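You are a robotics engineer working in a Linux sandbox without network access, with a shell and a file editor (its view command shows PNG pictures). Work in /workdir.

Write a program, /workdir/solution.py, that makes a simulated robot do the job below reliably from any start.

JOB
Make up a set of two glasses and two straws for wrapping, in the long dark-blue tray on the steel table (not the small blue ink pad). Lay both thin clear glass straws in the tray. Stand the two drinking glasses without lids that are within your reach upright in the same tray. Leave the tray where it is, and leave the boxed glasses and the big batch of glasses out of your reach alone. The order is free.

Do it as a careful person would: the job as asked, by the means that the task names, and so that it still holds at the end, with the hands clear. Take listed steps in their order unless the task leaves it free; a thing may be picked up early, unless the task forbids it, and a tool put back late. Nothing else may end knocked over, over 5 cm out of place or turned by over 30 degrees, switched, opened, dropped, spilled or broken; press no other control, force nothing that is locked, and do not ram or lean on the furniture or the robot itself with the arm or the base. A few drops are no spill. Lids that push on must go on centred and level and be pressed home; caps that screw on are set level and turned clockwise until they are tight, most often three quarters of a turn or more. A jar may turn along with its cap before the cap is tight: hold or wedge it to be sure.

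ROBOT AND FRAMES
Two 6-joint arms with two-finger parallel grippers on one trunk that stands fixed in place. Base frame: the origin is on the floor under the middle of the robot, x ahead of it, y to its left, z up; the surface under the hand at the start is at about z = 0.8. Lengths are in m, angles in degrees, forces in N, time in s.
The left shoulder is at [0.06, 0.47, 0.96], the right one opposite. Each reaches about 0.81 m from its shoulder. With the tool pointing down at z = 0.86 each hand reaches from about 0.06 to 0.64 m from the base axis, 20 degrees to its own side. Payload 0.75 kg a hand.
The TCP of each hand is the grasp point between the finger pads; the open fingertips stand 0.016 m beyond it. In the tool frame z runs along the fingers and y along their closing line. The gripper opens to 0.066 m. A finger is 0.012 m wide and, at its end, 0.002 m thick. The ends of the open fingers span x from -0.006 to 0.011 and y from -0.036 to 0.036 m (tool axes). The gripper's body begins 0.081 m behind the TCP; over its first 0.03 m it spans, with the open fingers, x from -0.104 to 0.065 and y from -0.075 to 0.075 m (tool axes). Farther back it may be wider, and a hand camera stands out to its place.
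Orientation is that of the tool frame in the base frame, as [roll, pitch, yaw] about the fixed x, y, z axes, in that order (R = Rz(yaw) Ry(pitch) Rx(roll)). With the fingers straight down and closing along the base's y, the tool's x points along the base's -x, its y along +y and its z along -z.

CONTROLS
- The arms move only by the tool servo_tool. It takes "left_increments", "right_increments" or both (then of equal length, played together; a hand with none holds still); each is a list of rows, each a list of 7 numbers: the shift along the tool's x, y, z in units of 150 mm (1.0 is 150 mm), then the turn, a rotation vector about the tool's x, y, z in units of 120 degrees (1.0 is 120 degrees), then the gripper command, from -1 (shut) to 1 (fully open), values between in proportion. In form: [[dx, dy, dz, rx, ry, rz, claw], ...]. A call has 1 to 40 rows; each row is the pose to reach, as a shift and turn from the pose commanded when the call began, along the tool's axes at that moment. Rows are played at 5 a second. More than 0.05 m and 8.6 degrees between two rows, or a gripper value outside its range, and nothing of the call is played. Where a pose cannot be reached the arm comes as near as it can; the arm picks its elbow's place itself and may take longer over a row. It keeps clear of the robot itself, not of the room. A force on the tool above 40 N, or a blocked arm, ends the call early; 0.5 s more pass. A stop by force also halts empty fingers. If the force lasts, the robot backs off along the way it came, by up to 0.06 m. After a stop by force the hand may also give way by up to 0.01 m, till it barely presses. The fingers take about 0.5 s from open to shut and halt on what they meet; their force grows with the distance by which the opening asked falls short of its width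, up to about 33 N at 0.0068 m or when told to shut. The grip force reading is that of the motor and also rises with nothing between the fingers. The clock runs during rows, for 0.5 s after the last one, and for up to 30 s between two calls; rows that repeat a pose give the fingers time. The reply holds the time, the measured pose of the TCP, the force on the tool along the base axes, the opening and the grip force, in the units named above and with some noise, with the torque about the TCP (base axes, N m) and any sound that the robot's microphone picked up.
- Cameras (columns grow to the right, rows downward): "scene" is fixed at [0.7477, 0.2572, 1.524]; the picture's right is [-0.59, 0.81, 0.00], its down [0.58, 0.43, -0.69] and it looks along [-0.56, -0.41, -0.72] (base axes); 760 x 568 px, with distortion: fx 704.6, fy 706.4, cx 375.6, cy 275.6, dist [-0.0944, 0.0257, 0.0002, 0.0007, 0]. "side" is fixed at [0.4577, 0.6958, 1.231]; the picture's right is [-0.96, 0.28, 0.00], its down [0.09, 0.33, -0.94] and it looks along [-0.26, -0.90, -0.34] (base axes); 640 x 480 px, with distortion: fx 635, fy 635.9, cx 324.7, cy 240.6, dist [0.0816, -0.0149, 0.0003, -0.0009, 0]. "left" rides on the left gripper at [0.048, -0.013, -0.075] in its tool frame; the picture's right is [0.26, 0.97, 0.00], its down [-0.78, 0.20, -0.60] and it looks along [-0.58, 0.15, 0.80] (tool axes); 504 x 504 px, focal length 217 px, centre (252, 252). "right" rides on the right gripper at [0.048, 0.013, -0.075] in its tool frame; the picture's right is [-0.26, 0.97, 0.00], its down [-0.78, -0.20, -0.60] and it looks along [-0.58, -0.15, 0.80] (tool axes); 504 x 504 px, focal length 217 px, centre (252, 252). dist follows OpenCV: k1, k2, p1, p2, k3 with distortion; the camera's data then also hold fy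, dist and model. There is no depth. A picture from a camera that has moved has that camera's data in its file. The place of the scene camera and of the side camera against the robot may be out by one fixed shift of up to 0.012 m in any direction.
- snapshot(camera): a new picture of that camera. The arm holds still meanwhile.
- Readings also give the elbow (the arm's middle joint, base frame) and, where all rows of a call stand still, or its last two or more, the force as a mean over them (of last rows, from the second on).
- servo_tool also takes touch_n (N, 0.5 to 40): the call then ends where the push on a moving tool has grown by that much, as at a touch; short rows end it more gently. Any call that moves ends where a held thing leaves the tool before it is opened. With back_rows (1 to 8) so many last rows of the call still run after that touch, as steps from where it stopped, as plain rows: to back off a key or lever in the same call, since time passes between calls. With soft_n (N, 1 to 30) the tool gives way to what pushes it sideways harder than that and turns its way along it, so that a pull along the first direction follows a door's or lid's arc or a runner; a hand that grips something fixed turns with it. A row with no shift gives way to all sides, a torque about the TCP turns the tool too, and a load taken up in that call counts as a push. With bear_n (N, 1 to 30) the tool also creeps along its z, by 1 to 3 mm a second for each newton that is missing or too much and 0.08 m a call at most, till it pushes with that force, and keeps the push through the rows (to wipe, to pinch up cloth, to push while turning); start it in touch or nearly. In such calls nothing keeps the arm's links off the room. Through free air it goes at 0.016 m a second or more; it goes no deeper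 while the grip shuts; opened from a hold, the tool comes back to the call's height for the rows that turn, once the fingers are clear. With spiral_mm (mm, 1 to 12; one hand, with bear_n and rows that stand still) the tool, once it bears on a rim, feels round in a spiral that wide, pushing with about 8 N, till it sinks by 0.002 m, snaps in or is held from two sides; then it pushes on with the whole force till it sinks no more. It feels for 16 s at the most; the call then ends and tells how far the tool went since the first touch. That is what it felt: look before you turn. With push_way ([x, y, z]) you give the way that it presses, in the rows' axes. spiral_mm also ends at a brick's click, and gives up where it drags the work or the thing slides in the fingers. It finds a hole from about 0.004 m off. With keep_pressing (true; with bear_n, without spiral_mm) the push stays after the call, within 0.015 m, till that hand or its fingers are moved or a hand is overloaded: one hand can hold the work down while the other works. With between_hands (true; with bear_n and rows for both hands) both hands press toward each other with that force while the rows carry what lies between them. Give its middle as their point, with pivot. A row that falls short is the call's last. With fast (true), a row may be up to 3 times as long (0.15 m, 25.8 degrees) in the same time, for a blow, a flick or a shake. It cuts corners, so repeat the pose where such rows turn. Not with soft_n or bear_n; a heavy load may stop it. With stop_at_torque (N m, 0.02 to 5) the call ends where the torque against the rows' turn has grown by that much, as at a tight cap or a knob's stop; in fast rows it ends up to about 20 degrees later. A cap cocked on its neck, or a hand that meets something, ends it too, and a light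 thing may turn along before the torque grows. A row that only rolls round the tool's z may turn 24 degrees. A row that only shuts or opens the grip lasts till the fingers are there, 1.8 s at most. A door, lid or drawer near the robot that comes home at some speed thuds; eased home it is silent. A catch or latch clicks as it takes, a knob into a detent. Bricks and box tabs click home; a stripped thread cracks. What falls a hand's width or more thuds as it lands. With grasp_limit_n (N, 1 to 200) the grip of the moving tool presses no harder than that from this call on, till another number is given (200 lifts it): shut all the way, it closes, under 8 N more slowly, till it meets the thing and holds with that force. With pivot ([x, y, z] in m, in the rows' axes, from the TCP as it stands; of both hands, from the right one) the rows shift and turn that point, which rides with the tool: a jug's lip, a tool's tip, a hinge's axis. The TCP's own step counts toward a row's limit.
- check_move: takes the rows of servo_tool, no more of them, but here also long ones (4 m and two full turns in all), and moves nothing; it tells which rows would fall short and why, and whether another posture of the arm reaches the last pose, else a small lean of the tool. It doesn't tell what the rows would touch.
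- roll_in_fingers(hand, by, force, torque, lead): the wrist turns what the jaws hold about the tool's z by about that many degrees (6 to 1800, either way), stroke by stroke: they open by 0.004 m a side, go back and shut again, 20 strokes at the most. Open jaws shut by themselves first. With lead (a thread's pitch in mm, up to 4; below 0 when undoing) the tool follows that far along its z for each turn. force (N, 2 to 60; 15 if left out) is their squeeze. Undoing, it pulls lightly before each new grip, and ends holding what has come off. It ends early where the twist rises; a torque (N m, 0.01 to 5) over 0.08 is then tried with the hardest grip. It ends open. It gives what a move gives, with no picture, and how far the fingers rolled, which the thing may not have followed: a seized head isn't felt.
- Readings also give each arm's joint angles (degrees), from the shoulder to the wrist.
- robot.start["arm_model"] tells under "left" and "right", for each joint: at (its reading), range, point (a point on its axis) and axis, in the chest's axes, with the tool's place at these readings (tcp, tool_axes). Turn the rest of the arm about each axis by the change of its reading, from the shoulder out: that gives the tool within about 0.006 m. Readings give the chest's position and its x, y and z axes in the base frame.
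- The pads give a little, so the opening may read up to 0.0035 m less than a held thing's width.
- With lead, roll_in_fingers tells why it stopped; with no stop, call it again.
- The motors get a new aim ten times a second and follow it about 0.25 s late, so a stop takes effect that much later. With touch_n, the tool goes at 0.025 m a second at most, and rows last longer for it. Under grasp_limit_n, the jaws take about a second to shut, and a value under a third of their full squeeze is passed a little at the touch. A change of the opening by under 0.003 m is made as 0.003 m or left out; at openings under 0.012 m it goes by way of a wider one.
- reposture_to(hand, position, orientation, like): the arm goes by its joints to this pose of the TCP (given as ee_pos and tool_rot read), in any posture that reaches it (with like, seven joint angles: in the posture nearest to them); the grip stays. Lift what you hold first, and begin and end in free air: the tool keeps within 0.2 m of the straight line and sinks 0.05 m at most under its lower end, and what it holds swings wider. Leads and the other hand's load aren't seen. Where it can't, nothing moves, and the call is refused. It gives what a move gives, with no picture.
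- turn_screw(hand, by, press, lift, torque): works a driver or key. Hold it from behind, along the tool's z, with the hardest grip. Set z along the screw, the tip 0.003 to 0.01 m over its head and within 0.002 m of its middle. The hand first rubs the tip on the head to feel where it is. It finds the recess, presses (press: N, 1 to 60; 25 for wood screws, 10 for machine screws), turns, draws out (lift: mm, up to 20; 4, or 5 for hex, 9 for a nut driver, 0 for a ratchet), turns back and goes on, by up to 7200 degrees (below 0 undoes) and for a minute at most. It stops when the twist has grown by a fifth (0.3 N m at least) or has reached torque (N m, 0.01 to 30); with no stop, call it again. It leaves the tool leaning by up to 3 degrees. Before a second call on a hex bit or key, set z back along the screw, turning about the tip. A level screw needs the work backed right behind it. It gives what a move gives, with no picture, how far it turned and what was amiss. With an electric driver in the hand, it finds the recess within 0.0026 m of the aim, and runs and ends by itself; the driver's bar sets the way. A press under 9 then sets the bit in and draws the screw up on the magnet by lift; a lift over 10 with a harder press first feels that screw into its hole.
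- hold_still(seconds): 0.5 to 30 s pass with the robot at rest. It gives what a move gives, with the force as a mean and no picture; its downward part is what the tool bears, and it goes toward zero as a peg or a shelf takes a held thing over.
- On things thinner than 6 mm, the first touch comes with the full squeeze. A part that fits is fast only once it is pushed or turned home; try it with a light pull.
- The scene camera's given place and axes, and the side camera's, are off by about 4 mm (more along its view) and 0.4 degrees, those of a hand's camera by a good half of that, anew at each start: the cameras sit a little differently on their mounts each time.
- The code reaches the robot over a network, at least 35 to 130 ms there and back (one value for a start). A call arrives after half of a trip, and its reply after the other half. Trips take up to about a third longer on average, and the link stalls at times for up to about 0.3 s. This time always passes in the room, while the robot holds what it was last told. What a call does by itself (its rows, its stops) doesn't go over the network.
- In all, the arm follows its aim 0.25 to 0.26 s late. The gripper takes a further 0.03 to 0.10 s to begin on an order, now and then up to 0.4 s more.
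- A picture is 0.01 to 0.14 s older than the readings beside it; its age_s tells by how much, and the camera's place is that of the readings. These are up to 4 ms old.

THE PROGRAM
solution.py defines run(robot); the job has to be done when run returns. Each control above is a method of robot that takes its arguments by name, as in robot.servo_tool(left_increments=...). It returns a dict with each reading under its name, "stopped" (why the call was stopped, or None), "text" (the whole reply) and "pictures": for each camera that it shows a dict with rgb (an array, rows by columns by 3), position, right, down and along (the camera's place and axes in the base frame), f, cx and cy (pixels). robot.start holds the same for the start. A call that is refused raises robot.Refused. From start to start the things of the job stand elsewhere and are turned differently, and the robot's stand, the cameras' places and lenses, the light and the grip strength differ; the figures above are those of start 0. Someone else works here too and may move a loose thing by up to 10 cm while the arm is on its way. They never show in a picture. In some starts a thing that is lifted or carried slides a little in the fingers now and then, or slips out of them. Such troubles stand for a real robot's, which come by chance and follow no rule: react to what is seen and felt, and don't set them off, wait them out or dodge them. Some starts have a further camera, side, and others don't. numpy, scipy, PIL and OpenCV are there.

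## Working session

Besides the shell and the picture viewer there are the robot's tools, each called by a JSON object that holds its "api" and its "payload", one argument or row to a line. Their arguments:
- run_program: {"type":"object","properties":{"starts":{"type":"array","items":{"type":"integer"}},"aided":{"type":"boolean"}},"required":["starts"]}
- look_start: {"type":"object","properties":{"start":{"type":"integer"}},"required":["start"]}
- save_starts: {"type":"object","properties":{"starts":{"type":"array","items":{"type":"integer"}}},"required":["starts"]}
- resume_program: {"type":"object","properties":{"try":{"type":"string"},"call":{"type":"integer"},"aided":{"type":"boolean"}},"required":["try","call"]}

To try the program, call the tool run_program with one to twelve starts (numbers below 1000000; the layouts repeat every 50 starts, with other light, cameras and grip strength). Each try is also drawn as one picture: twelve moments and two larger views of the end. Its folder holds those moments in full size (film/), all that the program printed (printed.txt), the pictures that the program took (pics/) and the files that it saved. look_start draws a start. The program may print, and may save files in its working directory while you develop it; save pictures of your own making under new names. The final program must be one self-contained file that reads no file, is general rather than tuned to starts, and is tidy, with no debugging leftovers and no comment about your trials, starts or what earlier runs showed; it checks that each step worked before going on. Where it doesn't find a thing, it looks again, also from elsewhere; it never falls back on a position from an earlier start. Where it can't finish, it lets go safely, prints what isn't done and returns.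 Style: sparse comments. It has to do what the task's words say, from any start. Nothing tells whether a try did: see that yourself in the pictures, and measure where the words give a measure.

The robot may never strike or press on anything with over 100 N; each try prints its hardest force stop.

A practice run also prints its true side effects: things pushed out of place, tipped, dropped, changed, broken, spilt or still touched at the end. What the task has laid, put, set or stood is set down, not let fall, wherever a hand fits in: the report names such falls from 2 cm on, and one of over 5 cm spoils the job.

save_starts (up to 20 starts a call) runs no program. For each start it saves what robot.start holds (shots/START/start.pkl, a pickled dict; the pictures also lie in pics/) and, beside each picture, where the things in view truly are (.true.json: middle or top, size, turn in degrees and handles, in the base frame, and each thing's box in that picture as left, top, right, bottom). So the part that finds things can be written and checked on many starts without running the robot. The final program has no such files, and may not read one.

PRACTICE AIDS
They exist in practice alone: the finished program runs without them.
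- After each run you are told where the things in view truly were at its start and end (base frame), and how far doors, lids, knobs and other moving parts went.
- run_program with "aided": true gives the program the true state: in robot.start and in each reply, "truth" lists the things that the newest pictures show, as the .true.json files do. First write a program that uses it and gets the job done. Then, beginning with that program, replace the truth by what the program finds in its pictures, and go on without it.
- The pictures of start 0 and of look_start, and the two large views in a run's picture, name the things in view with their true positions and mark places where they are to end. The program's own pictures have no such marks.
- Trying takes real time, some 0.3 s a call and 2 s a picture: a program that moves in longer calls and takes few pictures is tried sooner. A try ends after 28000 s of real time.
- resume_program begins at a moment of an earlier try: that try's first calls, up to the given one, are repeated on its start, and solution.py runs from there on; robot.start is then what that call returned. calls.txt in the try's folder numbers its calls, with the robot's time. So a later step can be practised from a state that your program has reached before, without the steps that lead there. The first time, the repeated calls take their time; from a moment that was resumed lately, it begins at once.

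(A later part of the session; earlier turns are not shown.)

```bash
cd /workdir; cat src/r_job.py
```

```text
# ---------------------------------------------------------------- the job

# Places of the left hand (x, y, z, yaw, pitch, roll) that show the table from many sides; mirrored for the right.
PARK = (0.24, 0.42, 1.1, -35, 0, 0)
SURVEY = ((0.23, 0.26, 1.04, -100, 15, 30), (0.36, 0.13, 1.05, -150, -10, -5), (0.29, 0.18, 1.03, -90, -25, 15),
          (0.21, 0.21, 1.03, -90, -20, 30), (0.34, 0.0, 1.03, -30, 25, 20), (0.36, 0.09, 1.03, 60, -25, -15),
          (0.23, 0.08, 1.05, 70, -20, -25), (0.33, 0.15, 1.03, -20, 0, -30))
ALL_THINGS = Block(np.eye(4), (2, 2), 0, TABLE + GLASS_HEIGHT, 0.03, 30)
STRAW_SEEN, LAID_SEEN, GLASS_SEEN, TRAY_SEEN = 0.22, 0.09, 0.24, 0.3
STRAW_HOLD, GLASS_HOLD = (0.003, 0.011), (0.0012, 0.012)
LOOKING_APERTURE = 0.038
STRAW_HOVER, GLASS_HOVER = 0.034 * UP, (PINCH_DEPTH + 0.014) * UP
UPRIGHT = np.radians(4)
ROUNDS, MOVES = 10, 10

Load = namedtuple("Load", "home points")


def mirrored(arm, place):
    x, y, z, yaw, pitch, roll = place
    return posed(np.r_[x, arm.side * y, z, np.radians([arm.side * yaw, pitch, arm.side * roll])])


def without(things, *gone):
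    return [thing for thing in things if not any(thing is one for one in gone)]


def same_straw(one, other):
    aside = within(flat_pose(*one[:2, 3], yaw_of(one)), straw_line(other))
    return np.abs(aside[:, 1]).max() < 0.018 and abs(aside[:, 0].mean()) < 0.18


def holding(arm, held, rim, yaw, pitch):
    """The tool's pose that has the held glass upright with its rim at that place."""
    R = pointing_down(yaw, pitch)
    R = leaning(R @ held[:3, 2]).T @ R
    return pose(rim - R @ held[:3, 3], R)


class Job:
    def __init__(self, robot):
        self.robot, self.rig = robot, Rig(robot.start)
        self.arms = [Arm(robot, self.rig, hand) for hand in HANDS]
        self.random = np.random.default_rng(0)
        self.tray, self.front, self.straws, self.glasses, self.doubted = None, None, [], [], []

    # Looking

    def look(self, camera):
        reply = self.robot.snapshot(camera=camera)
        opening = {arm.hand: arm.opening for arm in self.arms}.get(camera)
        return self.rig.view(camera, reply["pictures"][camera], opening)

    def tour(self, vary):
        for arm in self.arms:
            self.park(arm)
        views = [self.look(camera) for camera in self.robot.start["pictures"] if camera not in HANDS]
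        for arm in self.arms:
            arm.aperture = FULL_OPENING
            for place in SURVEY:
                changes = self.random.uniform(-1, 1, (8, 6)) * [0.03, 0.04, 0, 15, 5, 5] * vary
                options = [mirrored(arm, place + change) for change in changes]
                self.travel(arm, next((T for T in options if arm.strain(T) < 1), mirrored(arm, place)), [ALL_THINGS])
                views.append(self.look(arm.hand))
            self.park(arm)
        return views

    def survey(self, again):
        views = self.tour(vary=again)
        self.tray = self.locate_tray(views)
        self.front = table_front(work_chart(views, TABLE + STRAW_R))
        self.glasses = self.locate_glasses(views)
        self.straws = self.locate_straws(views, again)

    def locate_tray(self, views):
        guesses = [guess for guess in (self.tray, find_tray(views)) if guess is not None]
        if not guesses:
            raise Trouble("the tray was not found")
        guess = max(guesses, key=lambda one: self.rig.fit(views, one)[1])
        tray, share = self.rig.fit(views, guess, learn=self.tray is None)
        if share < 1.5 * TRAY_SEEN:
            raise Trouble("the tray was not seen clearly")
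        return tray

    def locate_glasses(self, views):
        glasses = []
        for rim, strength in find_glasses(work_chart(views, TABLE + GLASS_HEIGHT + 0.002), 2):
            if strength > GLASS_SEEN:
                seeing = [view for view in views if view.sees(view.project(glass_points(rim))).mean() > 0.7]
                nearest = sorted(seeing or views, key=lambda view: np.linalg.norm(view.eye - rim))[:4]
                glasses.append(self.glass_at(*fit_glass(nearest, rim, UP, (0.006, 0.006, 0.006), 0.15)[:2]))
        return glasses

    def glass_at(self, rim, axis):
        if tilt(axis) > UPRIGHT:
            return Glass(rim, axis)
        return Glass(np.r_[rim[:2], GLASS_HEIGHT + (FLOOR if beyond_tray(self.tray, rim) < 0 else TABLE)], UP)

    def locate_laid(self, views):
        return [straw for straw, strength in straws_in_tray(views, self.tray)
                if strength > LAID_SEEN and lies_in(self.tray, straw)]

    def locate_straws(self, views, may_lean):
        straws = self.locate_laid(views)
        if len(straws) < 2:
            for view in views:
                hide_walls(view, self.tray)
            found = [(refit_straw(views, straw, (0.05, 0.004), 0.03)[0], strength)
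                     for straw, strength in straws_at(views, self.tray, TABLE + STRAW_R, straws)]
            if may_lean:
                lines = straws_at(views, self.tray, TABLE + TRAY_HEIGHT, straws)
                found += [leaning_straw(views, self.tray, line) for line, _ in lines + found]
            for straw, strength in sorted(found, key=lambda one: -one[1]):
                if strength > STRAW_SEEN and not any(same_straw(straw, other) for other in straws):
                    straws.append(straw)
        return straws[:2]

    def tray_from(self, view):
        """The tray as this one picture shows it, which takes out what error is left in the arm."""
        tray, share = self.rig.fit([view], self.tray, reaches=(14, 9, 6, 4, 3))
        seen_from = view.T
        self.rig.place(view)
        tray = view.T @ np.linalg.inv(seen_from) @ tray
        if share > TRAY_SEEN and gap(tray, self.tray)[0] < 0.015:
            return flat_pose(*tray[:2, 3], yaw_of(tray), TABLE)
        if not TRAY_SEEN / 2 < share < TRAY_SEEN:
            self.doubt("tray", self.tray[:3, 3])
        return self.tray

    def doubt(self, name, place):
        """Calls for a new survey, unless one has already found the thing at this place again."""
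        if not any(name == other and np.linalg.norm(place - where) < 0.015 for other, where in self.doubted):
            self.doubted.append((name, place))
            raise Trouble(f"the {name} is not where it was")

    # How far the job is

    def standing(self):
        return [glass for glass in self.glasses
                if tilt(glass.axis) < UPRIGHT and beyond_tray(self.tray, glass.rim) < 0.008 - GLASS_R]

    def laid(self):
        """The straws in the tray that are out of the way of the glasses yet to come."""
        room = (0.033, 0.028, 0.0)[len(self.standing())]
        return [straw for straw in self.straws if lies_in(self.tray, straw)
                and (self.lane_of(straw) * within(self.tray, straw_line(straw, 7)[1:-1])[:, 1]).min() > room]

    def lane_of(self, straw):
        return 1 if within(self.tray, straw[:3, 3])[1] > 0 else -1

    def done(self):
        return len(self.laid()) == len(self.standing()) == 2

    # Going about

    def blocks(self, *but):
        return (SURROUNDINGS + [glass_block(glass.rim) for glass in without(self.glasses, *but)]
                + [straw_block(straw) for straw in without(self.straws, *but, *self.laid())])

    def travel(self, arm, goal, blocks, speed=0.18):
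        points = hand_points(arm.aperture) if arm.load is None else np.r_[hand_points(arm.opening), arm.load.points]
        worst, path = route(arm, arm.pose, goal, points, blocks, level=arm.load is not None)
        if worst > TOO_RISKY:
            raise Trouble(f"the {arm.hand} arm has no clear way")
        arm.move(*path, speed=speed)

    def over_the_top(self, arm, goal):
        return route(arm, arm.pose, goal, hand_points(arm.aperture), self.blocks(), level=False)[1]

    def park(self, arm):
        goal = mirrored(arm, PARK)
        if gap(arm.pose, goal)[0] > 0.03:
            arm.move(*self.over_the_top(arm, goal))

    def approach(self, arm, goal, aperture):
        self.park(*without(self.arms, arm))
        if arm.pose[2, 3] < CRUISE - 0.05:
            arm.move(self.over_the_top(arm, goal)[0])
        arm.aperture = aperture
        self.travel(arm, goal, self.blocks() + wall_blocks(self.tray))

    def check_hold(self, arm, widths):
        if not widths[0] < arm.opening < widths[1]:
            raise Trouble(f"the {arm.hand} hand does not hold what it should")

    # Straws

    def next_straw(self, *away):
        """The best move of the farther loose straw, or None; the glasses in away are taken to be gone."""
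        laid = self.laid()
        loose = sorted(without(self.straws, *laid), key=lambda straw: -straw[0, 3])
        lanes = {-1, 1} - {self.lane_of(straw) for straw in laid}
        plans = [{lane: plan_straw(self.arms, self.tray, straw, lane, self.blocks(straw, *away)) for lane in lanes}
                 for straw in loose]
        pairings = [[options[lane] for options, lane in zip(plans, order)]
                    for order in itertools.permutations(lanes, len(loose))]
        return min(pairings, key=lambda pairing: sum(plan.cost if plan else 2 * TOO_RISKY for plan in pairing))[0]

    def confirm_straw(self, arm, straw):
        """The straw as the hand's camera shows it; from there, its ends are only seen roughly."""
        view = self.look(arm.hand)
        if lies_in(self.tray, straw):
            found, strength, _ = refit_straw([view], straw, (0.01, 0.01), 0.08, FloorChart)
        else:
            hide_walls(view, self.tray)
            found, strength, _ = refit_straw([view], straw, (0.11, 0.01), 0.08)
        along = within(found, straw[:3, 3])[0]
        if strength < 0.12 or abs(along) > 0.03:
            self.doubt("straw", straw[:3, 3])
        return straw if strength < 0.12 else found @ pose([along, 0, 0])

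    def pick_straw(self, plan):
        arm, form = plan.arm, (plan.along, plan.pitch, plan.roll)
        self.approach(arm, shifted(straw_grip(plan.straw @ plan.way, *form), STRAW_HOVER), LOOKING_APERTURE)
        straw = self.confirm_straw(arm, plan.straw)
        grip = straw_grip(straw @ plan.way, *form)
        arm.grip(plan.aperture, 2)
        arm.settle(shifted(grip, STRAW_HOVER))
        arm.move(shifted(grip, 0.008 * UP), speed=0.05)
        arm.follow(shifted(grip, -(0.004 + 0.005 * abs(plan.roll)) * UP), speed=0.03)
        raised, points = carrying(plan._replace(straw=straw))
        arm.load, self.straws = Load(grip, points), without(self.straws, plan.straw)
        arm.grip(0, 6, grasp_limit_n=15)
        self.check_hold(arm, STRAW_HOLD)
        arm.move(raised, speed=0.06)
        self.check_hold(arm, STRAW_HOLD)

    def held_along(self, views, plan):
        """Where along the straw the fingers really hold it."""
        guess = views[0].tool @ np.linalg.inv(straw_grip(np.eye(4), plan.along, plan.pitch, 0))
        straw, strength, _ = refit_straw(views, guess, (0.035, 0.006), 0.04, FloorChart)
        return plan.along - (within(guess, straw[:3, 3])[0] if strength > LAID_SEEN else 0)

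    def lay_straw(self, plan):
        self.pick_straw(plan)
        arm, showing = plan.arm, showing_grip(self.tray, plan)
        self.travel(arm, showing, self.blocks(), speed=0.1)
        self.check_hold(arm, STRAW_HOLD)
        views = [self.look(arm.hand), self.look("scene")]
        tray = self.tray_from(views[0])
        lay = lane_grip(tray, plan.lane, plan.facing, self.held_along(views, plan), plan.pitch)
        for height, tolerance in ((0.028, 0.003), (0.01, 0.0015)):
            arm.move(shifted(lay, height * UP), speed=0.05)
            arm.settle(shifted(lay, height * UP), tolerance)
        arm.follow(lay, speed=0.03)
        arm.grip(0.014)
        arm.load = None
        clear = shifted(lay, 0.002 * plan.lane * tray[:3, 1] + 0.01 * UP)
        arm.move(clear, speed=0.025)
        arm.move(shifted(lay, 0.03 * UP), shifted(showing, 0.02 * UP), speed=0.06)
        self.confirm_laid(arm)

    def confirm_laid(self, arm):
        views = [self.look(arm.hand), self.look("scene")]
        outside = [straw for straw in self.straws if not lies_in(self.tray, straw)]
        expected = len(self.straws) - len(outside) + 1
        tray, share = self.rig.fit(views, self.tray, reaches=(14, 9, 6, 4, 3))
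        if share > TRAY_SEEN:
            self.tray = tray
        inside = self.locate_laid(views)
        if len(inside) != expected:
            raise Trouble("a straw does not lie in the tray as it should")
        self.straws = inside + outside

    # Glasses

    def free_spots(self):
        """Places for a glass on the bare table between the arms."""
        spots = lattice(np.arange(self.front + 0.06, 0.44, 0.03), np.arange(-0.13, 0.171, 0.03), [TABLE + GLASS_HEIGHT])
        return [spot for spot in spots if beyond_tray(self.tray, spot) > GLASS_R + 0.025
                and all(block.distance(spot * [1, 1, 0]) > GLASS_R + 0.02 for block in self.blocks())]

    def next_glass(self):
        standing = self.standing()
        loose = without(self.glasses, *standing)
        if loose:
            return plan_glasses(self.arms, slots_in(self.tray, self.straws), loose, standing, self.free_spots())

    def make_room(self):
        """The move of a glass that stands in a straw's way, or None."""
        for away in [*itertools.combinations(self.glasses, 1), self.glasses]:
            plan = self.next_straw(*away)
            if plan:
                start, load = carrying(plan)
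                stances = [plan.arm.stance(T) for T in (start, showing_grip(self.tray, plan))]
                swept = np.concatenate([carried(T, np.r_[hand_points(plan.aperture), load] + STRAW_LIFT * UP)
                                        for T in along_path(stances, 0.03, 0.2)])
                moves = []
                for glass, spot in itertools.product(away, self.free_spots()):
                    picks, places = (glass_grips(self.arms, rim, self.blocks(glass)) for rim in (glass.rim, spot))
                    move = plan_transfer(glass, picks, spot, places)
                    moves.append(move._replace(cost=move.cost + min(glass_block(spot).cost(swept), TOO_RISKY / 2)))
                return min((move for move in moves if move.cost < TOO_RISKY), key=lambda m: m.cost, default=None)

    def confirm_glass(self, arm, glass):
        rim, axis, strength = fit_glass([self.look(arm.hand)], glass.rim, glass.axis, (0.016, 0.016, 0.005), 0.12)
        if strength < GLASS_SEEN:
            raise Trouble("the glass is not where it should be")
        return self.glass_at(rim, axis)

    def held_glass(self, view, guess):
        """The pose of the glass's rim in the hand."""
        rim, axis, strength = fit_glass([view], *(view.tool @ guess)[:3, [3, 2]].T, (0.012, 0.012, 0.025), 0.2)
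        if strength < 0.15:
            raise Trouble("the glass was not seen in the hand")
        return np.linalg.inv(view.tool) @ pose(rim, leaning(axis))

    def pick_glass(self, plan):
        """Lifts the glass; gives where it stood and how it sits in the hand."""
        arm = plan.arm
        self.approach(arm, shifted(glass_grip(arm, plan.glass.rim, plan.yaw, plan.pitch), GLASS_HOVER), PINCH_APERTURE)
        rim = self.confirm_glass(arm, plan.glass).rim
        grip = glass_grip(arm, rim, plan.yaw, plan.pitch)
        arm.settle(shifted(grip, GLASS_HOVER))
        arm.move(grip, speed=0.05)
        arm.settle(grip)
        arm.load, self.glasses = Load(grip, within(grip, glass_points(rim))), without(self.glasses, plan.glass)
        arm.grip(0, 6, grasp_limit_n=200)
        self.check_hold(arm, GLASS_HOLD)
        arm.move(shifted(grip, GLASS_LIFT * UP), speed=0.05)
        return rim, np.linalg.inv(grip) @ pose(rim)

    def move_glass(self, plan):
        arm, spot = plan.arm, plan.spot
        home, held = self.pick_glass(plan)

        def inspect():
            nonlocal held
            self.check_hold(arm, GLASS_HOLD)
            view = self.look(arm.hand)
            held = self.held_glass(view, held)
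            arm.load = Load(holding(arm, held, home, plan.yaw, plan.pitch), carried(held, glass_points(np.zeros(3))))
            return view

        def over(height):
            return holding(arm, held, spot + height * UP, plan.spot_yaw, plan.pitch)

        inspect()
        arm.settle(shifted(arm.load.home, GLASS_LIFT * UP), 0.004)
        self.travel(arm, over(GLASS_LIFT), self.blocks() + wall_blocks(self.tray), speed=0.1)
        for height, next_height in ((GLASS_LIFT, 0.012), (0.012, -0.004)):
            view = inspect()
            if beyond_tray(self.tray, plan.spot) < 0:
                spot = carried(self.tray_from(view), within(self.tray, plan.spot))
            arm.settle(over(height))
            arm.follow(over(next_height), speed=0.035)
        if arm.pose[2, 3] > over(0.005)[2, 3]:
            raise Trouble("the glass does not get down")
        arm.grip(0.026)
        arm.load = None
        self.glasses.append(Glass(spot, UP))
        arm.move(shifted(arm.pose, GLASS_HOVER + 0.004 * UP), speed=0.05)
        self.glasses[-1] = self.confirm_glass(arm, self.glasses[-1])

    # The whole

    def let_go(self, arm):
        """Puts back what the hand still holds, opens it and lifts it clear."""
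        def level_with(T):
            return shifted(arm.pose, (T[2, 3] - arm.pose[2, 3]) * UP)

        if arm.opening > GLASS_HOLD[0]:
            above = shifted(arm.load.home, GLASS_LIFT * UP)
            if gap(level_with(above), above)[0] > 0.01:
                with contextlib.suppress(Trouble):
                    arm.move(level_with(above), speed=0.05)
                    self.travel(arm, above, self.blocks(), speed=0.1)
            arm.follow(shifted(level_with(arm.load.home), -0.002 * UP), speed=0.03)
        arm.grip(0.024)
        arm.load = None
        arm.follow(shifted(arm.pose, 0.045 * UP), speed=0.05)

    def work(self):
        for _ in range(MOVES):
            if self.done():
                return
            plan = (self.next_straw() or self.make_room()) if without(self.straws, *self.laid()) else None
            plan = plan or self.next_glass()
            if plan is None:
                raise Trouble("nothing more can be moved")
            (self.lay_straw if isinstance(plan, StrawPlan) else self.move_glass)(plan)

    def run(self):
        short = 0
        for attempt in range(ROUNDS + 1):
            try:
                self.survey(again=attempt > 0)
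                if self.done():
                    return
                short = short + 1 if len(self.straws) + len(self.glasses) < 4 else 0
                if attempt < ROUNDS and short not in (1, 2):
                    self.work()
            except (Trouble, self.robot.Refused) as trouble:
                print(f"Looking afresh: {trouble}.")
                for arm in self.arms:
                    if arm.load:
                        self.let_go(arm)
        print(f"Not done: {2 - len(self.laid())} straws and {2 - len(self.standing())} glasses are not in the tray.")


def run(robot):
    Job(robot).run()
```

```bash
cd /workdir; cat src/c_calib.py src/d_find.py
```

```text
# ---------------------------------------------------------------- calibration

JOINT_SPREAD = np.radians([1.2, 0.7, 0.7, 3.5, 2.0, 2.5])
MOUNT_SPREAD = np.r_[[0.002] * 3, np.radians([0.3] * 3)]
STAND_SPREAD = np.r_[[0.009] * 3, np.radians([0.5] * 3)]
VIEW_SPREAD = np.r_[[0.0004] * 3, np.radians([0.08] * 3)]


class Rig:
    """What is known of the arms' joint offsets and of how the cameras sit."""

    def __init__(self, start):
        self.chain = {hand: Chain(start, hand) for hand in HANDS}
        self.mount = {hand: np.linalg.inv(read_pose(start, hand)) @ camera_pose(start["pictures"][hand])
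                      for hand in HANDS}
        self.offset = {hand: np.zeros(6) for hand in HANDS}
        self.slip = {name: np.zeros(6) for name in start["pictures"]}

    def view(self, name, picture, opening=FULL_OPENING):
        view = View(name, picture)
        if name in HANDS:
            view.q = self.chain[name].joints(view.given @ np.linalg.inv(self.mount[name]))
            for side in (-1, 1):
                view.hide(finger_corners(side, opening), self.mount[name])
        self.place(view)
        return view

    def camera_on(self, hand):
        return self.mount[hand] @ nudge(self.slip[hand])

    def place(self, view):
        if view.name in HANDS:
            view.tool = self.chain[view.name].tool(view.q + self.offset[view.name])
            view.T = view.tool @ self.camera_on(view.name)
        else:
            view.T = view.given @ nudge(self.slip[view.name])

    def fit(self, views, rough, learn=False, reaches=(24, 20, 14, 9, 6, 4, 3, 3)):
        """Fits the tray, and with learn the rig, to the tray's outline; gives it and the share that agrees."""
        names = list(self.slip)
        known = np.array([*self.offset.values(), *self.slip.values()]) * (not learn)
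        doubt = [JOINT_SPREAD] * 2 + [MOUNT_SPREAD if name in HANDS else STAND_SPREAD for name in names]
        spread = np.r_[0.03, 0.03, 0.3, np.ravel(doubt) * (1 if learn else 1e-6),
                       np.tile(VIEW_SPREAD * (1 if learn else 2), len(views))]
        x = np.zeros(len(spread))
        blocks, columns = x[3:].reshape(-1, 6), np.arange(3, len(x)).reshape(-1, 6)

        def apply():
            self.offset = dict(zip(HANDS, known[:2] + blocks[:2]))
            self.slip = dict(zip(names, known[2:] + blocks[2:len(known)]))
            for view, own in zip(views, blocks[-len(views):]):
                self.place(view)
                view.T = view.T @ nudge(own)
            return rough @ flat_pose(*x[:3])

        tray = apply()
        for reach in reaches:
            matches = [tray_edges(view, tray, reach) for view in views]
            for _ in range(3):
                H, g = np.diag(spread ** -2.0), x / spread ** 2
                agreed = 0
                for view, own, (local, found, normals) in zip(views, columns[-len(views):], matches):
                    miss, rows = edge_rows(view, carried(tray, local), found, normals)
                    agreed += np.sum(np.abs(miss) < 1.2)
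                    used = [np.arange(3), columns[2 + names.index(view.name)], own]
                    moves = [frame_twists(tray)[:, [0, 1, 5]], -frame_twists(view.T), -frame_twists(view.T)]
                    if view.name in HANDS:
                        points, axes, _ = self.chain[view.name].links(view.q + self.offset[view.name])
                        used.append(columns[HANDS.index(view.name)])
                        moves.append(-twists(points, axes))
                    used, J = np.concatenate(used), rows @ np.hstack(moves)
                    weight = (3 / reach) ** 2 / (1 + (miss / (reach / 4)) ** 2) ** 2
                    H[np.ix_(used, used)] += J.T @ (J * weight[:, None])
                    g[used] += J.T @ (weight * miss)
                x -= np.linalg.solve(H, g)
                tray = apply()
        in_sight = sum(v.sees(v.project(carried(tray, tray_outline(within(tray, v.eye))[0]))).sum() for v in views)
        return tray, agreed / (in_sight + 5)


# ---------------------------------------------------------------- straws and glasses

def best_fit(score, candidates, rounds=6):
    """The best of the candidate rows, improved by ever closer trials around the leaders."""
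    random = np.random.default_rng(0)
    for _ in range(rounds):
        values = np.concatenate([score(candidates[k:k + 3000]) for k in range(0, len(candidates), 3000)])
        leaders = candidates[np.argsort(-values)[:24]]
        steps = random.normal(size=(400, len(leaders))) @ (leaders - leaders.mean(0)) / len(leaders) ** 0.5
        candidates = np.r_[leaders, leaders[random.integers(6, size=400)] + steps * random.uniform(0, 1, (400, 1))]
    return leaders[0], values.max()


def lattice(*axes):
    return np.stack(np.meshgrid(*axes, indexing="ij"), -1).reshape(-1, len(axes))


def around(centre, reach, count):
    return centre + np.random.default_rng(0).uniform(-1, 1, (count, len(reach))) * reach


class Chart:
    """The fine lines that several views show on a flat patch, on a grid in the patch's frame."""

    faint = 0.12

    def __init__(self, views, frame, half, step=0.0015):
        self.frame, self.half, self.step = frame, np.array(half), step
        x, y = np.meshgrid(*[np.arange(-h, h, step) for h in half])
        self.points = carried(frame, np.dstack([x, y, 0 * x]))
        self.gather(views)

    def gather(self, views):
        lines, weight, tint, grey, looks = 0, 0, 0, 0, 1e-3
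        for view in views:
            uv = view.project(self.points)
            found, bright = sample_complex(view.lines, uv), sample(view.grey, uv)
            normal = np.stack([np.cos(np.angle(found) / 2), np.sin(np.angle(found) / 2)], -1)
            down, right = (np.sum(np.gradient(uv, axis=k) * normal, -1) * (0.001 / self.step) for k in (0, 1))
            sharp = view.sees(uv) * (bright < 240) * np.minimum(np.hypot(right, down), 1)
            lines = lines - sharp * np.abs(found) * np.exp(2j * np.arctan2(down, right))
            weight, tint = weight + sharp, tint + sharp * sample(view.blue, uv)
            grey, looks = grey + view.sees(uv) * bright, looks + view.sees(uv)
        self.grey = grey / looks
        self.tint = smooth((tint / (weight + 1e-3)).astype(np.float32), 1.5)
        self.known = (weight / (weight + 0.3)).astype(np.float32)
        self.lines = channels(lines / (weight + 0.3))

    def ignore(self, mask):
        self.known[mask] = self.lines[mask] = 0

    @cached_property
    def busy(self):
        """Where stains, crumbs and opaque things change the brightness or the colour."""
        shade = np.abs(gradient(smooth(np.log(self.grey + 10), 1.2)))
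        busy = (shade > 0.045) | (np.abs(gradient(self.tint)) > 0.007)
        return cv2.morphologyEx(busy.astype(np.uint8), cv2.MORPH_CLOSE, np.ones((9, 9), np.uint8)) > 0

    def inside(self, frame, half):
        return (np.abs(within(frame, self.points)[..., :2]) < half).all(-1)

    def evidence(self, spots, directions):
        """How strongly lines run in these directions at these spots (both complex), and how well that is known."""
        uv = (channels(spots) + self.half) / self.step
        return (sample_complex(self.lines, uv) * np.conj(directions) ** 2).real, sample(self.known, uv)

    def straw_profile(self, rows, along, across):
        direction = np.exp(1j * rows[:, 2, None, None])
        spots = (rows[:, 0] + 1j * rows[:, 1])[:, None, None] + direction * (along[:, None] + 1j * np.array(across))
        return self.evidence(spots, direction)

    def straw(self, candidates, limits=np.inf):
        """The likeliest straw (x, y, angle): its pose, the strength of its lines and the share of it in sight."""
        along = np.arange(-0.1225, 0.125, 0.005)
        on = np.abs(along) < STRAW_HALF

        def excess(rows):
            lines, known = self.straw_profile(rows, along, (-0.003, 0, 0.003, -0.011, 0.011))
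            return lines[..., :3].mean(-1) - np.maximum(lines[..., 3:], 0).mean(-1), known[..., 1]

        def score(rows):
            lines, known = excess(rows)
            gain = np.minimum(lines, 0.5) - self.faint * known
            stray = np.sum((rows / limits) ** 2, 1) * 0.1 + 100 * (np.abs(rows) > limits).any(1)
            return gain[:, on].sum(1) - np.maximum(gain[:, ~on], 0).sum(1) - stray

        if len(candidates) > 3000:
            quick = np.concatenate([self.straw_profile(part, along[on][1::3], (0,))[0].sum((1, 2))
                                    for part in np.array_split(candidates, 20)])
            candidates = candidates[np.argsort(-quick)[:3000]]
        row, _ = best_fit(score, candidates)
        lines, known = (v[0, on] for v in excess(row[None]))
        return self.frame @ flat_pose(*row), lines.sum() / (known.sum() + 3), known.mean()

    def straws(self, count, candidates, limits=np.inf):
        found = []
        for _ in range(count):
            straw, strength, share = self.straw(candidates, limits)
            found.append((straw, strength * min(1, share / 0.5)))
            self.ignore(self.inside(straw, (STRAW_HALF + 0.005, 0.008)))
        return found

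    def ring(self, candidates, radius):
        """The likeliest ring (x, y): its middle and the strength of its lines."""
        spokes = np.exp(2j * np.pi * np.arange(36) / 36)

        def score(rows):
            lines, known = self.evidence((rows @ [1, 1j])[:, None] + radius * spokes, 1j * spokes)
            return lines.sum(1) / (known.sum(1) + 6)

        row, strength = best_fit(score, candidates, 3)
        return carried(self.frame, np.r_[row, 0]), strength


class FloorChart(Chart):
    """Against the tray's dark floor a straw is a pale band; the frame's x has to run roughly along it."""

    faint = 0.07

    def gather(self, views):
        across = np.ones((int(0.0155 / self.step), 1), np.uint8)
        pale, weight = 0, 0
        for view in views:
            uv = view.project(self.points)
            blue, red = smooth(sample(view.blue, uv), 0.7), smooth(np.log(sample(view.rgb[..., 0], uv) + 10), 0.7)
            floor = cv2.morphologyEx((blue > 0.2).astype(np.uint8), cv2.MORPH_CLOSE, across) * view.sees(uv)
            band = np.minimum(2 * cv2.morphologyEx(red, cv2.MORPH_TOPHAT, across),
                              3 * cv2.morphologyEx(blue, cv2.MORPH_BLACKHAT, across))
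            pale, weight = pale + floor * np.clip(band - 0.05, 0, 0.5), weight + floor
        self.known = (weight / (weight + 0.1)).astype(np.float32)
        self.lines = channels(cv2.blur(pale / (weight + 0.1), (5, 1)))


WORK_MIDDLE, WORK_HALF = (0.41, 0.04), (0.26, 0.36)


def work_chart(views, z):
    return Chart(views, flat_pose(*WORK_MIDDLE, 0, z), WORK_HALF)


def table_front(chart):
    rise = np.median(chart.grey[:, 6:] - chart.grey[:, :-6], 0)[:110]
    return chart.points[0, rise.argmax() + 3, 0]


def straw_line(straw, count=2):
    return carried(straw, np.outer(np.linspace(-STRAW_HALF, STRAW_HALF, count), [1, 0, 0]))


def lies_in(tray, straw):
    ends = straw_line(straw)
    return beyond_tray(tray, ends).max() < 0.005 and ends[:, 2].max() < FLOOR + 2 * STRAW_R


def resting(straw, tray):
    """How a straw at this place rests on the table, the tray's floor and its walls."""
    level, marks = flat_pose(*straw[:2, 3], yaw_of(straw)), np.linspace(-STRAW_HALF, STRAW_HALF, 80)
    beyond = beyond_tray(tray, straw_line(level, 80))
    heights = np.select([beyond < 0.001, beyond < 0.007], [FLOOR, TABLE + TRAY_TOP], TABLE) + STRAW_R
    slopes = (heights[40:] - heights[:40, None]) / (marks[40:] - marks[:40, None])
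    middles = heights[:40, None] - slopes * marks[:40, None]
    return level @ pose(middles.max() * UP, rot_y(-np.arctan(slopes.flat[middles.argmax()])))


def refit_straw(views, straw, reach, turn, kind=Chart):
    """A straw near a guess, in the guess's own plane: pose, strength and share in sight."""
    chart = kind(views, straw, (0.13 + reach[0], 0.02 + reach[1] + 0.1 * turn), 0.001)
    return chart.straw(around(0, (*reach, turn), 3000), (*reach, turn))


def straws_in_tray(views, tray):
    """The two likeliest straws on the tray's floor, with their strengths."""
    for view in views:
        hide_walls(view, tray, near_only=True)
    chart = FloorChart(views, shifted(tray, (FLOOR + STRAW_R - TABLE) * UP), TRAY_HALF + 0.02, 0.001)
    chart.ignore(~chart.inside(tray, TRAY_INNER))
    candidates = lattice(np.arange(-0.05, 0.051, 0.01), np.arange(-0.05, 0.051, 0.004), np.arange(-0.5, 0.51, 0.04))
    return chart.straws(2, candidates, (0.06, 0.06, 0.6))


def straws_at(views, tray, z, known):
    """The likeliest straws at one height, apart from those known."""
    chart = work_chart(views, z)
    chart.ignore((smooth(chart.busy.astype(np.float32), 1.5) > 0.15) & ~chart.inside(tray, TRAY_HALF + 0.01))
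    chart.ignore(chart.points[..., 0] < table_front(chart) + 0.005)
    for straw in known:
        chart.ignore(chart.inside(straw, (STRAW_HALF + 0.005, 0.011)))
    candidates = lattice(*[np.arange(-h + 0.04, h - 0.04, 0.005) for h in chart.half], np.radians(np.arange(0, 180, 4)))
    return chart.straws(2 - len(known), candidates)


def leaning_straw(views, tray, line):
    """The likeliest straw near a line that rests on the tray's wall, with its strength."""
    fits = [(line, 0)]
    for shift in np.arange(-0.1, 0.101, 0.025):
        guess = resting(line @ pose([shift, 0, 0]), tray)
        if guess[2, 3] > FLOOR + 2 * STRAW_R:
            fits.append(refit_straw(views, guess, (0.015, 0.008), 0.06)[:2])
    return max(fits, key=lambda fit: fit[1])


def find_glasses(chart, count):
    """Middles of the likeliest rims, with their strengths."""
    candidates = lattice(*[np.arange(-h + 0.03, h - 0.03, 0.003) for h in chart.half])
    found = []
    for _ in range(count):
        found.append(chart.ring(candidates, RIM_R))
        chart.ignore(np.linalg.norm(chart.points - found[-1][0], axis=-1) < GLASS_R + 0.004)
    return found


def edge_strength(field, uv, normals):
    return (sample_complex(field, uv) * (normals @ [1, -1j]) ** 2).real


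def glass_outline(rims, axes, eye):
    """For many glasses at once: points and tangents of the rim and of the outline, and how far that stands out."""
    rims, axes = rims[:, None], axes[:, None]
    off = eye - rims - np.sum((eye - rims) * axes, -1, keepdims=True) * axes
    near, far = unit(off), np.linalg.norm(off, axis=-1, keepdims=True)
    beside = np.cross(axes, near)

    def spoke(angle):
        return near * np.cos(angle) + beside * np.sin(angle)

    ring = spoke(np.linspace(-np.pi, np.pi, 60, endpoint=False)[:, None])
    grazing = np.arccos(np.minimum(GLASS_R / far, 1))
    foot = spoke(grazing * np.linspace(-1, 1, 12)[:, None])
    depths = np.tile(np.linspace(0.04, 0.135, 7), 2)[:, None]
    sides = spoke(grazing * np.repeat([-1, 1], 7)[:, None])
    body = rims + np.concatenate([GLASS_R * foot - (GLASS_HEIGHT - 0.004) * axes, GLASS_R * sides - depths * axes], 1)
    tangents = np.concatenate([np.cross(axes, foot), axes + 0 * sides], 1)
    return (rims + RIM_R * ring, np.cross(axes, ring)), (body, tangents), np.clip(4 * far[:, 0, 0] / GLASS_R - 4.4, 0, 1)


def fit_glass(views, rim, axis, reach, lean):
    """The glass near a guess: the middle of its rim, its axis and the strength of the rim."""
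    tips = np.linalg.svd(axis[None])[2][1:]
    spread = np.r_[reach, lean, lean]

    def outline_score(rows, fields, bead):
        ring_sum, body_sum, seen = 0, 0, 0
        for view, field in zip(views, fields):
            ring, body, distinct = glass_outline(rim + rows[:, :3], unit(axis + rows[:, 3:] @ tips), view.eye)
            uv, normals = view.across(*ring)
            width = bead * view.focal[0] / np.linalg.norm(ring[0] - view.eye, axis=-1, keepdims=True)
            ring_sum += sum(edge_strength(field, uv + k * width * normals, normals) for k in (-1, 1)).mean(1) / 2
            seen += view.sees(uv).mean(1)
            body_sum += distinct * edge_strength(field, *view.across(*body)).mean(1)
        return (ring_sum + 0.5 * body_sum) / len(views), ring_sum / (seen + 0.1)

    rows = np.r_[around(0, spread, 2500), around(0, spread / 4, 500)]
    for blur, bead, shrink in ((5, 0, (0.003, 0.04)), (2, RIM_BEAD, (0.001, 0.025)), (0.6, RIM_BEAD, (0, 0))):
        fields = [smooth(view.edges, blur) for view in views]
        row, _ = best_fit(lambda r: outline_score(r, fields, bead)[0] - 0.01 * np.sum((r / spread) ** 2, 1), rows)
        rows = around(row, np.minimum(np.repeat(shrink, (3, 2)), spread), 1000)
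    return rim + row[:3], unit(axis + row[3:] @ tips), outline_score(row[None], fields, RIM_BEAD)[1][0]
```

```bash
cd /workdir; cat src/m_motion.py src/p_plan.py
```

```text
# ---------------------------------------------------------------- moving the arms

# For each joint: a constant part, and a part per metre that the wrist is out from the shoulder.
FRICTION = np.radians([[0.14, 0.25, 0.32, 0.16, 0.2, 0.16], [0.0, 1.8, 0.26, 0.0, 0.2, 0.0]])
SAG = np.radians([[0.0, 0.14, -0.25, 0.0, 0.0, 0.0], [0.0, -3.25, -0.36, 0.0, 0.0, 0.0]])
TRIM_LIMIT = np.radians([[1.2], [0.4]])
STRETCHED = np.radians(48)


class Trouble(Exception):
    """A step did not work; the things have to be looked at afresh."""


def gap(T0, T1):
    """Distance and angle between two poses."""
    cosine = (np.sum(T0[:3, :3] * T1[:3, :3]) - 1) / 2
    return np.linalg.norm(T1[:3, 3] - T0[:3, 3]), np.arccos(np.clip(cosine, -1, 1))


def posed(stance):
    return pose(stance[:3], pointing_down(*stance[3:]))


def along_path(stances, stride, turn, gently=False):
    """Poses along a path of stances, at most about a stride or a turn apart."""
    steps = np.diff(stances, axis=0)
    spans = np.maximum(np.linalg.norm(steps[:, :3], axis=1) / stride, np.linalg.norm(steps[:, 3:], axis=1) / turn)
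    marks = np.r_[0, np.cumsum(spans + 1e-6)]
    count = np.arange(np.ceil(marks[-1]) + 2 * (gently and marks[-1] > 1))
    pace = np.minimum(np.minimum(count, count[::-1]) + 1, 3 if gently else 1)
    times = np.cumsum(pace) / pace.sum() * marks[-1]
    return [posed(s) for s in np.array([np.interp(times, marks, column) for column in np.transpose(stances)]).T]


class Arm:
    """Moves one hand to true poses, allowing for its joints' offsets, sag and friction."""

    def __init__(self, robot, rig, hand):
        self.robot, self.rig, self.hand, self.chain = robot, rig, hand, rig.chain[hand]
        self.side = 1 if hand == "left" else -1
        self.aperture, self.load = FULL_OPENING, None
        self.take(robot.start)
        self.way, self.trim = np.zeros(6), np.zeros((2, 6))
        self.commanded, self.lost = self.chain.tool(self.q), True

    def take(self, reply):
        self.stopped = reply.get("stopped") or ("out of reach" if "out of reach" in reply["text"] else None)
        self.q = self.chain.joints(read_pose(reply, self.hand))
        self.angles, self.opening = list(reply[self.hand + "_joint angles"]), reply[self.hand + "_opening"]

    @property
    def pose(self):
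        return self.chain.tool(self.q + self.rig.offset[self.hand])

    def joints(self, T):
        return self.chain.joints(T) - self.rig.offset[self.hand]

    def stance(self, T):
        """Position, yaw, pitch and roll, with the yaw inside the wrist's range."""
        yaw, roll, rest = Rotation.from_matrix(T[:3, :3]).as_euler("ZXY")
        turn = self.joints(T)[0]
        return np.r_[T[:3, 3], turn + wrap(yaw - turn), wrap(np.pi - rest), roll]

    def strain(self, T):
        """How awkward a pose is; infinite where the arm can't take it."""
        _, lean, elbow, twist, wrist, roll = np.degrees(self.joints(T))
        if not (lean < 79 and 17 < elbow < 150 and abs(twist) < 110 and 12 < wrist < 122 and abs(roll) < 165):
            return np.inf
        return max(0, 55 - elbow) ** 2 / 200 + max(0, wrist - 108) / 10 + max(0, abs(roll) - 140) / 20

    def aim(self, q):
        """The angles to ask for so that the joints stop at q, coming the way that they are going."""
        out = np.array([1, self.chain.upper * np.sin(q[1]) + self.chain.fore * np.sin(q[1] + q[2])])
        return q + out @ SAG + self.trim[0] + self.way * (out @ FRICTION + self.trim[1])

    def anchor(self):
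        """Rows count from the commanded pose, which is only known roughly at first and after a stop."""
        self.way, self.lost = np.zeros(6), False
        T = self.chain.tool(self.aim(self.q))
        angles = Rotation.from_matrix(T[:3, :3]).as_euler("xyz", degrees=True)
        with contextlib.suppress(self.robot.Refused):
            self.take(self.robot.reposture_to(hand=self.hand, position=T[:3, 3].tolist(),
                                              orientation=angles.tolist(), like=self.angles))
            self.commanded = self.chain.tool(self.q) if self.stopped else T

    def play(self, commands, **options):
        """Sends commanded poses; False where a call ended early."""
        claw = float(np.clip(2 * self.aperture / FULL_OPENING - 1, -1, 1))
        while commands:
            rows, last = [], self.commanded
            while commands and len(rows) < 40:
                distance, angle = gap(last, commands[0])
                parts = np.ceil(max(distance / 0.048, angle / np.radians(8.3)))
                step = np.linalg.inv(last) @ commands[0]
                last = commands.pop(0) if parts <= 1 else last @ nudge(np.r_[step[:3, 3], rotation_vector(step[:3, :3])] / parts)
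                step = np.linalg.inv(self.commanded) @ last
                rows.append(np.r_[step[:3, 3] / 0.15, np.degrees(rotation_vector(step[:3, :3])) / 120, claw].tolist())
            self.take(self.robot.servo_tool(**{self.hand + "_increments": rows}, **options))
            self.commanded = last
            if self.stopped:
                self.commanded, self.lost = self.chain.tool(self.q), True
                return False
        return True

    def trace(self, poses):
        if self.lost:
            self.anchor()
        commands, before = [], self.q
        for T in poses:
            q = before + wrap(self.joints(T) - before)
            self.way = np.clip(self.way + (q - before) / np.radians(0.06), -1, 1)
            commands.append(self.chain.tool(self.aim(q)))
            before = q
        return self.play(commands + commands[-1:])

    def follow(self, *path, speed):
        stances = [self.stance(T) for T in (self.pose, *path)]
        poses = along_path(stances, speed / 5, np.radians(min(6.4, 52 * speed)), gently=True)
        if self.trace(poses):
            return True
        # With the elbow nearly straight, the joints' friction alone can read as too much force.
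        if "force" in self.stopped and self.q[2] < STRETCHED:
            return self.trace(poses[np.argmin([gap(self.pose, T)[0] for T in poses]):])
        return False

    def move(self, *path, speed=0.18):
        """Goes through free air, and learns from what it falls short by."""
        if not self.follow(*path, speed=speed):
            raise Trouble(f"the {self.hand} arm was stopped: {self.stopped}")
        if gap(self.pose, path[-1])[0] > 0.025:
            raise Trouble(f"the {self.hand} arm is held up")
        miss = wrap(self.joints(path[-1]) - self.q) * (np.abs(self.way) == 1)
        self.trim = np.clip(self.trim + [0.45 * miss, 0.2 * miss * self.way], -TRIM_LIMIT, TRIM_LIMIT)

    def settle(self, T, tolerance=0.0015):
        for _ in range(3):
            if gap(self.pose, T)[0] > tolerance:
                self.move(T, speed=0.05)

    def grip(self, aperture, rows=4, **options):
        self.aperture = aperture
        return self.play([self.commanded] * rows, **options)


# ---------------------------------------------------------------- planning

TIP = np.array([0.005, 0.0, 0.016])
BODY = lattice(np.linspace(-0.104, 0.07, 8), np.linspace(-0.075, 0.075, 7), (-0.075, -0.13))
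CRUISE, STRAW_LIFT, GLASS_LIFT = 1.0, 0.034, 0.032
STRAW_LANE, LANE_ROLL = 0.044, np.radians(22)
PINCH_R, PINCH_DEPTH, PINCH_APERTURE = 0.0315, 0.022, 0.03
GLASS_PITCHES = np.radians([10, 15, 20, 25, 30])
SLOTS = np.linspace(-0.068, 0.068, 11)
TOO_RISKY = 25

Glass = namedtuple("Glass", "rim axis")
StrawPlan = namedtuple("StrawPlan", "cost arm straw way along pitch roll aperture lane facing")
GlassPlan = namedtuple("GlassPlan", "cost arm glass spot pitch yaw spot_yaw")


class Block:
    """An upright obstacle. Coming within its margin costs, touching it costs its weight."""

    def __init__(self, frame, half, radius, top, margin, weight):
        self.frame, self.half, self.radius = frame, half, radius
        self.top, self.margin, self.weight = top, margin, weight

    def distance(self, points):
        out = np.abs(within(self.frame, points)[..., :2]) - self.half
        aside = np.linalg.norm(np.maximum(out, 0), axis=-1) + np.minimum(out.max(-1), 0) - self.radius
        above = points[..., 2] - self.top
        return np.hypot(np.maximum(aside, 0), np.maximum(above, 0)) + np.minimum(np.maximum(aside, above), 0)

    def cost(self, points):
        return self.weight * np.maximum(1 - self.distance(points).min(-1) / self.margin, 0) ** 2


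# The robot's own stand, and the sides of the table where other equipment is kept.
SURROUNDINGS = [Block(pose([-0.33, 0, 0]), (0.5, 1), 0, 0.88, 0.02, 25),
                Block(pose([0.62, -0.45, 0]), (0.1, 0.2), 0.04, 1.1, 0.05, 1.5),
                Block(pose([0.42, -0.45, 0]), (0.1, 0.25), 0.01, 0.84, 0.02, 0.5),
                Block(pose([0.45, 0.6, 0]), (0.1, 0.22), 0.01, 0.88, 0.02, 1.5)]


def glass_block(rim):
    return Block(pose(rim), (0, 0), GLASS_R, rim[2], 0.02, 30)


def straw_block(straw):
    top = straw_line(straw)[:, 2].max() + STRAW_R
    return Block(flat_pose(*straw[:2, 3], yaw_of(straw)), (STRAW_HALF, 0), STRAW_R, top, 0.007, 4)


def wall_blocks(tray):
    return [Block(tray @ pose(np.r_[way * (TRAY_HALF - 0.003), 0]), np.abs(way[::-1]) * TRAY_HALF, 0.003,
                  TABLE + TRAY_TOP, 0.004, 1) for way in np.r_[np.eye(2), -np.eye(2)]]


def hand_points(aperture):
    levels = np.array([finger_corners(side, aperture).reshape(3, 4, 3) for side in (-1, 1)])
    shares = np.linspace(0, 1, 5)[:, None, None, None, None]
    return np.r_[BODY, (levels[:, :-1] * (1 - shares) + levels[:, 1:] * shares).reshape(-1, 3)]


def straw_points(straw):
    return carried(straw, lattice(np.linspace(-0.11, 0.11, 15), (-STRAW_R, STRAW_R), (-STRAW_R,)))


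def glass_points(rim):
    return rim + np.array([GLASS_R * heading(a) - h * UP for a in np.arange(16) * np.pi / 8 for h in (0, GLASS_HEIGHT)])


def risks(arm, poses, points, blocks):
    """For each pose, its strain plus how near the forearm and the points on the tool come to the blocks."""
    T = np.array(poses)
    wrist = T[:, :3, 3] - arm.chain.hand * T[:, :3, 2]
    back = unit((arm.chain.shoulder - wrist) * [1, 1, 0]) + 0.2 * UP
    forearm = wrist[:, None] + np.linspace(0, 0.15, 4)[:, None] * back[:, None] - 0.035 * UP
    world = np.concatenate([points @ T[:, :3, :3].transpose(0, 2, 1) + T[:, None, :3, 3], forearm], 1)
    return np.array([arm.strain(one) for one in T]) + sum(block.cost(world) for block in blocks)


def overhead(arm, T):
    """The pose at cruising height above another, drawn in as far as the arm needs."""
    inward = unit((arm.chain.shoulder - T[:3, 3]) * [1, 1, 0])
    options = [shifted(T, max(CRUISE - T[2, 3], 0) * UP + pull * inward) for pull in np.arange(0, 0.16, 0.01)]
    return next((o for o in options if arm.strain(o) < max(arm.strain(T), 1) + 1), options[-1])


def route(arm, start, goal, points, blocks, level):
    """A clear way, over the top or else level: its worst risk and its poses."""
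    first, last = arm.stance(start), arm.stance(goal)
    if level:
        vias = np.array([first + (last - first) * share for share in (1 / 3, 2 / 3)])
    else:
        vias = np.array([arm.stance(overhead(arm, T)) for T in (start, goal)])
    floor = risks(arm, [start, goal], points, blocks).max()

    def rate(vias):
        path = along_path([first, *vias, last], 0.012, np.radians(5))
        values = risks(arm, path, points, blocks)
        return values.max() + 0.02 * values.sum() + 0.03 * len(path), values.max()

    random, (cost, worst) = np.random.default_rng(0), rate(vias)
    spread = np.array([0.05, 0.05, 0, 0.4, 0, 0] if level else [0.03, 0.03, 0.02, 0.2, 0.1, 0])
    for _ in range(150):
        if worst < floor + 1:
            break
        trial = vias + random.normal(size=(random.integers(1, 3), 6)) * spread * random.uniform(0.2, 1.5)
        rating = rate(trial)
        if rating[0] < cost:
            vias, (cost, worst) = trial, rating
    return worst, [posed(via) for via in vias] + [goal]


def reaching(point, R, depth):
    """The tool's pose with a point between the fingers, that deep behind their tips."""
    return pose(point - R @ (TIP - depth * UP), R)


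def straw_grip(straw, along, pitch, roll):
    """The camera faces along the straw's x axis."""
    R = straw[:3, :3] @ pointing_down(0, pitch, roll)
    return reaching(carried(straw, np.array([along, 0, 0])), R, STRAW_R - 0.006 * np.sin(abs(pitch)))


def lifted(straw):
    return flat_pose(*straw[:2, 3], yaw_of(straw), TABLE + STRAW_R + STRAW_LIFT)


def lane_grip(tray, lane, facing, along, pitch):
    """The straw lies along one wall; the fingers lean toward that, so that it gets close."""
    straw = tray @ flat_pose(0, lane * STRAW_LANE, np.pi * (facing < 0), FLOOR + STRAW_R - TABLE)
    return straw_grip(straw, along, pitch, lane * facing * LANE_ROLL)


def showing_grip(tray, plan):
    """The straw is held up over the tray's dark floor, where it shows best."""
    return shifted(lane_grip(tray, 0.3 * plan.lane, plan.facing, plan.along, plan.pitch), STRAW_LIFT * UP)


def carrying(plan):
    """The tool's pose with the straw just lifted, and the straw's points in the tool's frame."""
    straw = lifted(plan.straw @ plan.way)
    grip = straw_grip(straw, plan.along, plan.pitch, plan.roll)
    return grip, within(grip, straw_points(straw))


def plan_straw(arms, tray, straw, lane, blocks):
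    """The best way to take a straw to one side of the tray, or None."""
    plans, walls = [], wall_blocks(tray)
    options = list(itertools.product((np.eye(4), flat_pose(0, 0, np.pi)), np.radians([0, -12, 12, -22, 22])))
    for arm, along, pitch in itertools.product(arms, (-0.05, -0.03, 0, 0.03), np.radians([0, 10, 20, 30])):
        grips = [straw_grip(straw @ way, along, pitch, roll) for way, roll in options]
        picks = []
        for aperture, extra in ((0.032, 0), (0.02, 1)):
            costs = risks(arm, grips, hand_points(aperture), blocks + walls)
            picks += [(cost + extra + 14 * roll ** 2, grip, way, roll, aperture)
                      for cost, grip, (way, roll) in zip(costs, grips, options)]
        picks.sort(key=lambda pick: pick[0])
        for facing in (-1, 1):
            lay, middle = (lane_grip(tray, share * lane, facing, along, pitch) for share in (1, 0.3))
            poses = [lay, shifted(lay, STRAW_LIFT * UP), shifted(middle, STRAW_LIFT * UP)]
            base = risks(arm, poses, hand_points(0.014), blocks).max()
            base += 50 * (along + 0.05) + 12 * (pitch - np.radians(12)) ** 2
            for cost, grip, way, roll, aperture in picks[:6]:
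                cost += base + 0.5 * (arm.stance(lay)[3] - arm.stance(grip)[3]) ** 2
                plans.append(StrawPlan(cost, arm, straw, way, along, pitch, roll, aperture, lane, facing))
    best = None
    for plan in sorted(plans, key=lambda p: p.cost)[:12]:
        if plan.cost < (best.cost if best else TOO_RISKY):
            start, load = carrying(plan)
            worst, _ = route(plan.arm, start, showing_grip(tray, plan), np.r_[hand_points(0.008), load], blocks, True)
            if plan.cost + worst / 2 < (best.cost if best else TOO_RISKY):
                best = plan._replace(cost=plan.cost + worst / 2)
    return best


def glass_grip(arm, rim, yaw, pitch):
    """One finger inside the rim and one outside, with the glass on the arm's own side of the hand."""
    R = pointing_down(yaw, pitch)
    return reaching(rim - arm.side * PINCH_R * R[:, 1] - PINCH_DEPTH / 2 * np.cos(pitch) * UP, R, PINCH_DEPTH / 2)


def glass_grips(arms, rim, blocks):
    """For each arm and pitch, the least risk of working a glass at that place, and the yaw for it."""
    grips = {}
    for arm, pitch in itertools.product(arms, GLASS_PITCHES):
        away = rim - arm.chain.shoulder
        turns = np.radians(np.arange(-75, 76, 15))
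        yaws = np.arctan2(away[1], away[0]) + turns
        poses = [shifted(glass_grip(arm, rim, yaw, pitch), z * UP) for z in (0, GLASS_LIFT) for yaw in yaws]
        costs = risks(arm, poses, hand_points(PINCH_APERTURE), blocks).reshape(2, -1).max(0) + 0.2 * turns ** 2
        grips[arm, pitch] = costs.min(), yaws[costs.argmin()]
    return grips


def plan_transfer(glass, picks, spot, places):
    plans = [GlassPlan(picks[key][0] + places[key][0] + 12 * (key[1] - GLASS_PITCHES[0]) ** 2 + 3,
                       key[0], glass, spot, key[1], picks[key][1], places[key][1]) for key in picks]
    return min(plans, key=lambda plan: plan.cost)


def slots_in(tray, straws):
    """Places for a glass's rim in the tray, midway between the straws, each with its cost."""
    lines = [within(tray, straw_line(straw, 41)) for straw in straws if beyond_tray(tray, straw_line(straw, 9)).min() < 0]
    slots = []
    for x in SLOTS:
        sides = [line[np.abs(line[:, 0] - x).argmin(), 1] for line in lines]
        left, right = (min([side * y for y in sides if side * y > 0], default=STRAW_LANE) for side in (1, -1))
        aside = np.clip((left - right) / 2, -0.008, 0.008)
        overlap = max(GLASS_R + STRAW_R - min(left - aside, right + aside), 0)
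        rim = carried(tray, np.array([x, aside, FLOOR + GLASS_HEIGHT - TABLE]))
        slots.append((rim, (x / SLOTS[-1]) ** 6 + (overlap / 0.004) ** 3))
    return slots


def plan_glasses(arms, slots, loose, standing, spots):
    """The first move of the best way to bring the loose glasses to the slots, by way of a spot if need be."""
    slots, slot_costs = zip(*slots)
    blocks = SURROUNDINGS + [glass_block(glass.rim) for glass in standing]
    at_slots = [glass_grips(arms, rim, blocks) for rim in slots]
    at_spots = [glass_grips(arms, rim, blocks) for rim in spots]
    onward = [[plan_transfer(None, picks, slot, places).cost for picks in at_spots]
              for slot, places in zip(slots, at_slots)]
    moves = []
    for glass in loose:
        picks = glass_grips(arms, glass.rim, blocks + [glass_block(other.rim) for other in loose if other is not glass])
        relays = [plan_transfer(glass, picks, spot, places) for spot, places in zip(spots, at_spots)]
        moves.append([min([plan_transfer(glass, picks, slot, places)]
                          + [relay._replace(cost=relay.cost + rest) for relay, rest in zip(relays, rests)],
                          key=lambda plan: plan.cost) for slot, places, rests in zip(slots, at_slots, onward)])

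    def cost(choice):
        rims = [glass.rim for glass in standing] + [slots[k] for k in choice]
        crowding = sum(glass_block(a).cost(glass_points(b)) for a, b in itertools.combinations(rims, 2))
        return crowding + sum(ways[k].cost + slot_costs[k] for ways, k in zip(moves, choice))

    choice = min(itertools.product(range(len(slots)), repeat=len(loose)), key=cost)
    plans = [ways[k] for ways, k in zip(moves, choice) if ways[k].cost < TOO_RISKY]
    return max(plans, key=lambda plan: plan.spot[0], default=None) if cost(choice) < 2 * TOO_RISKY else None
```

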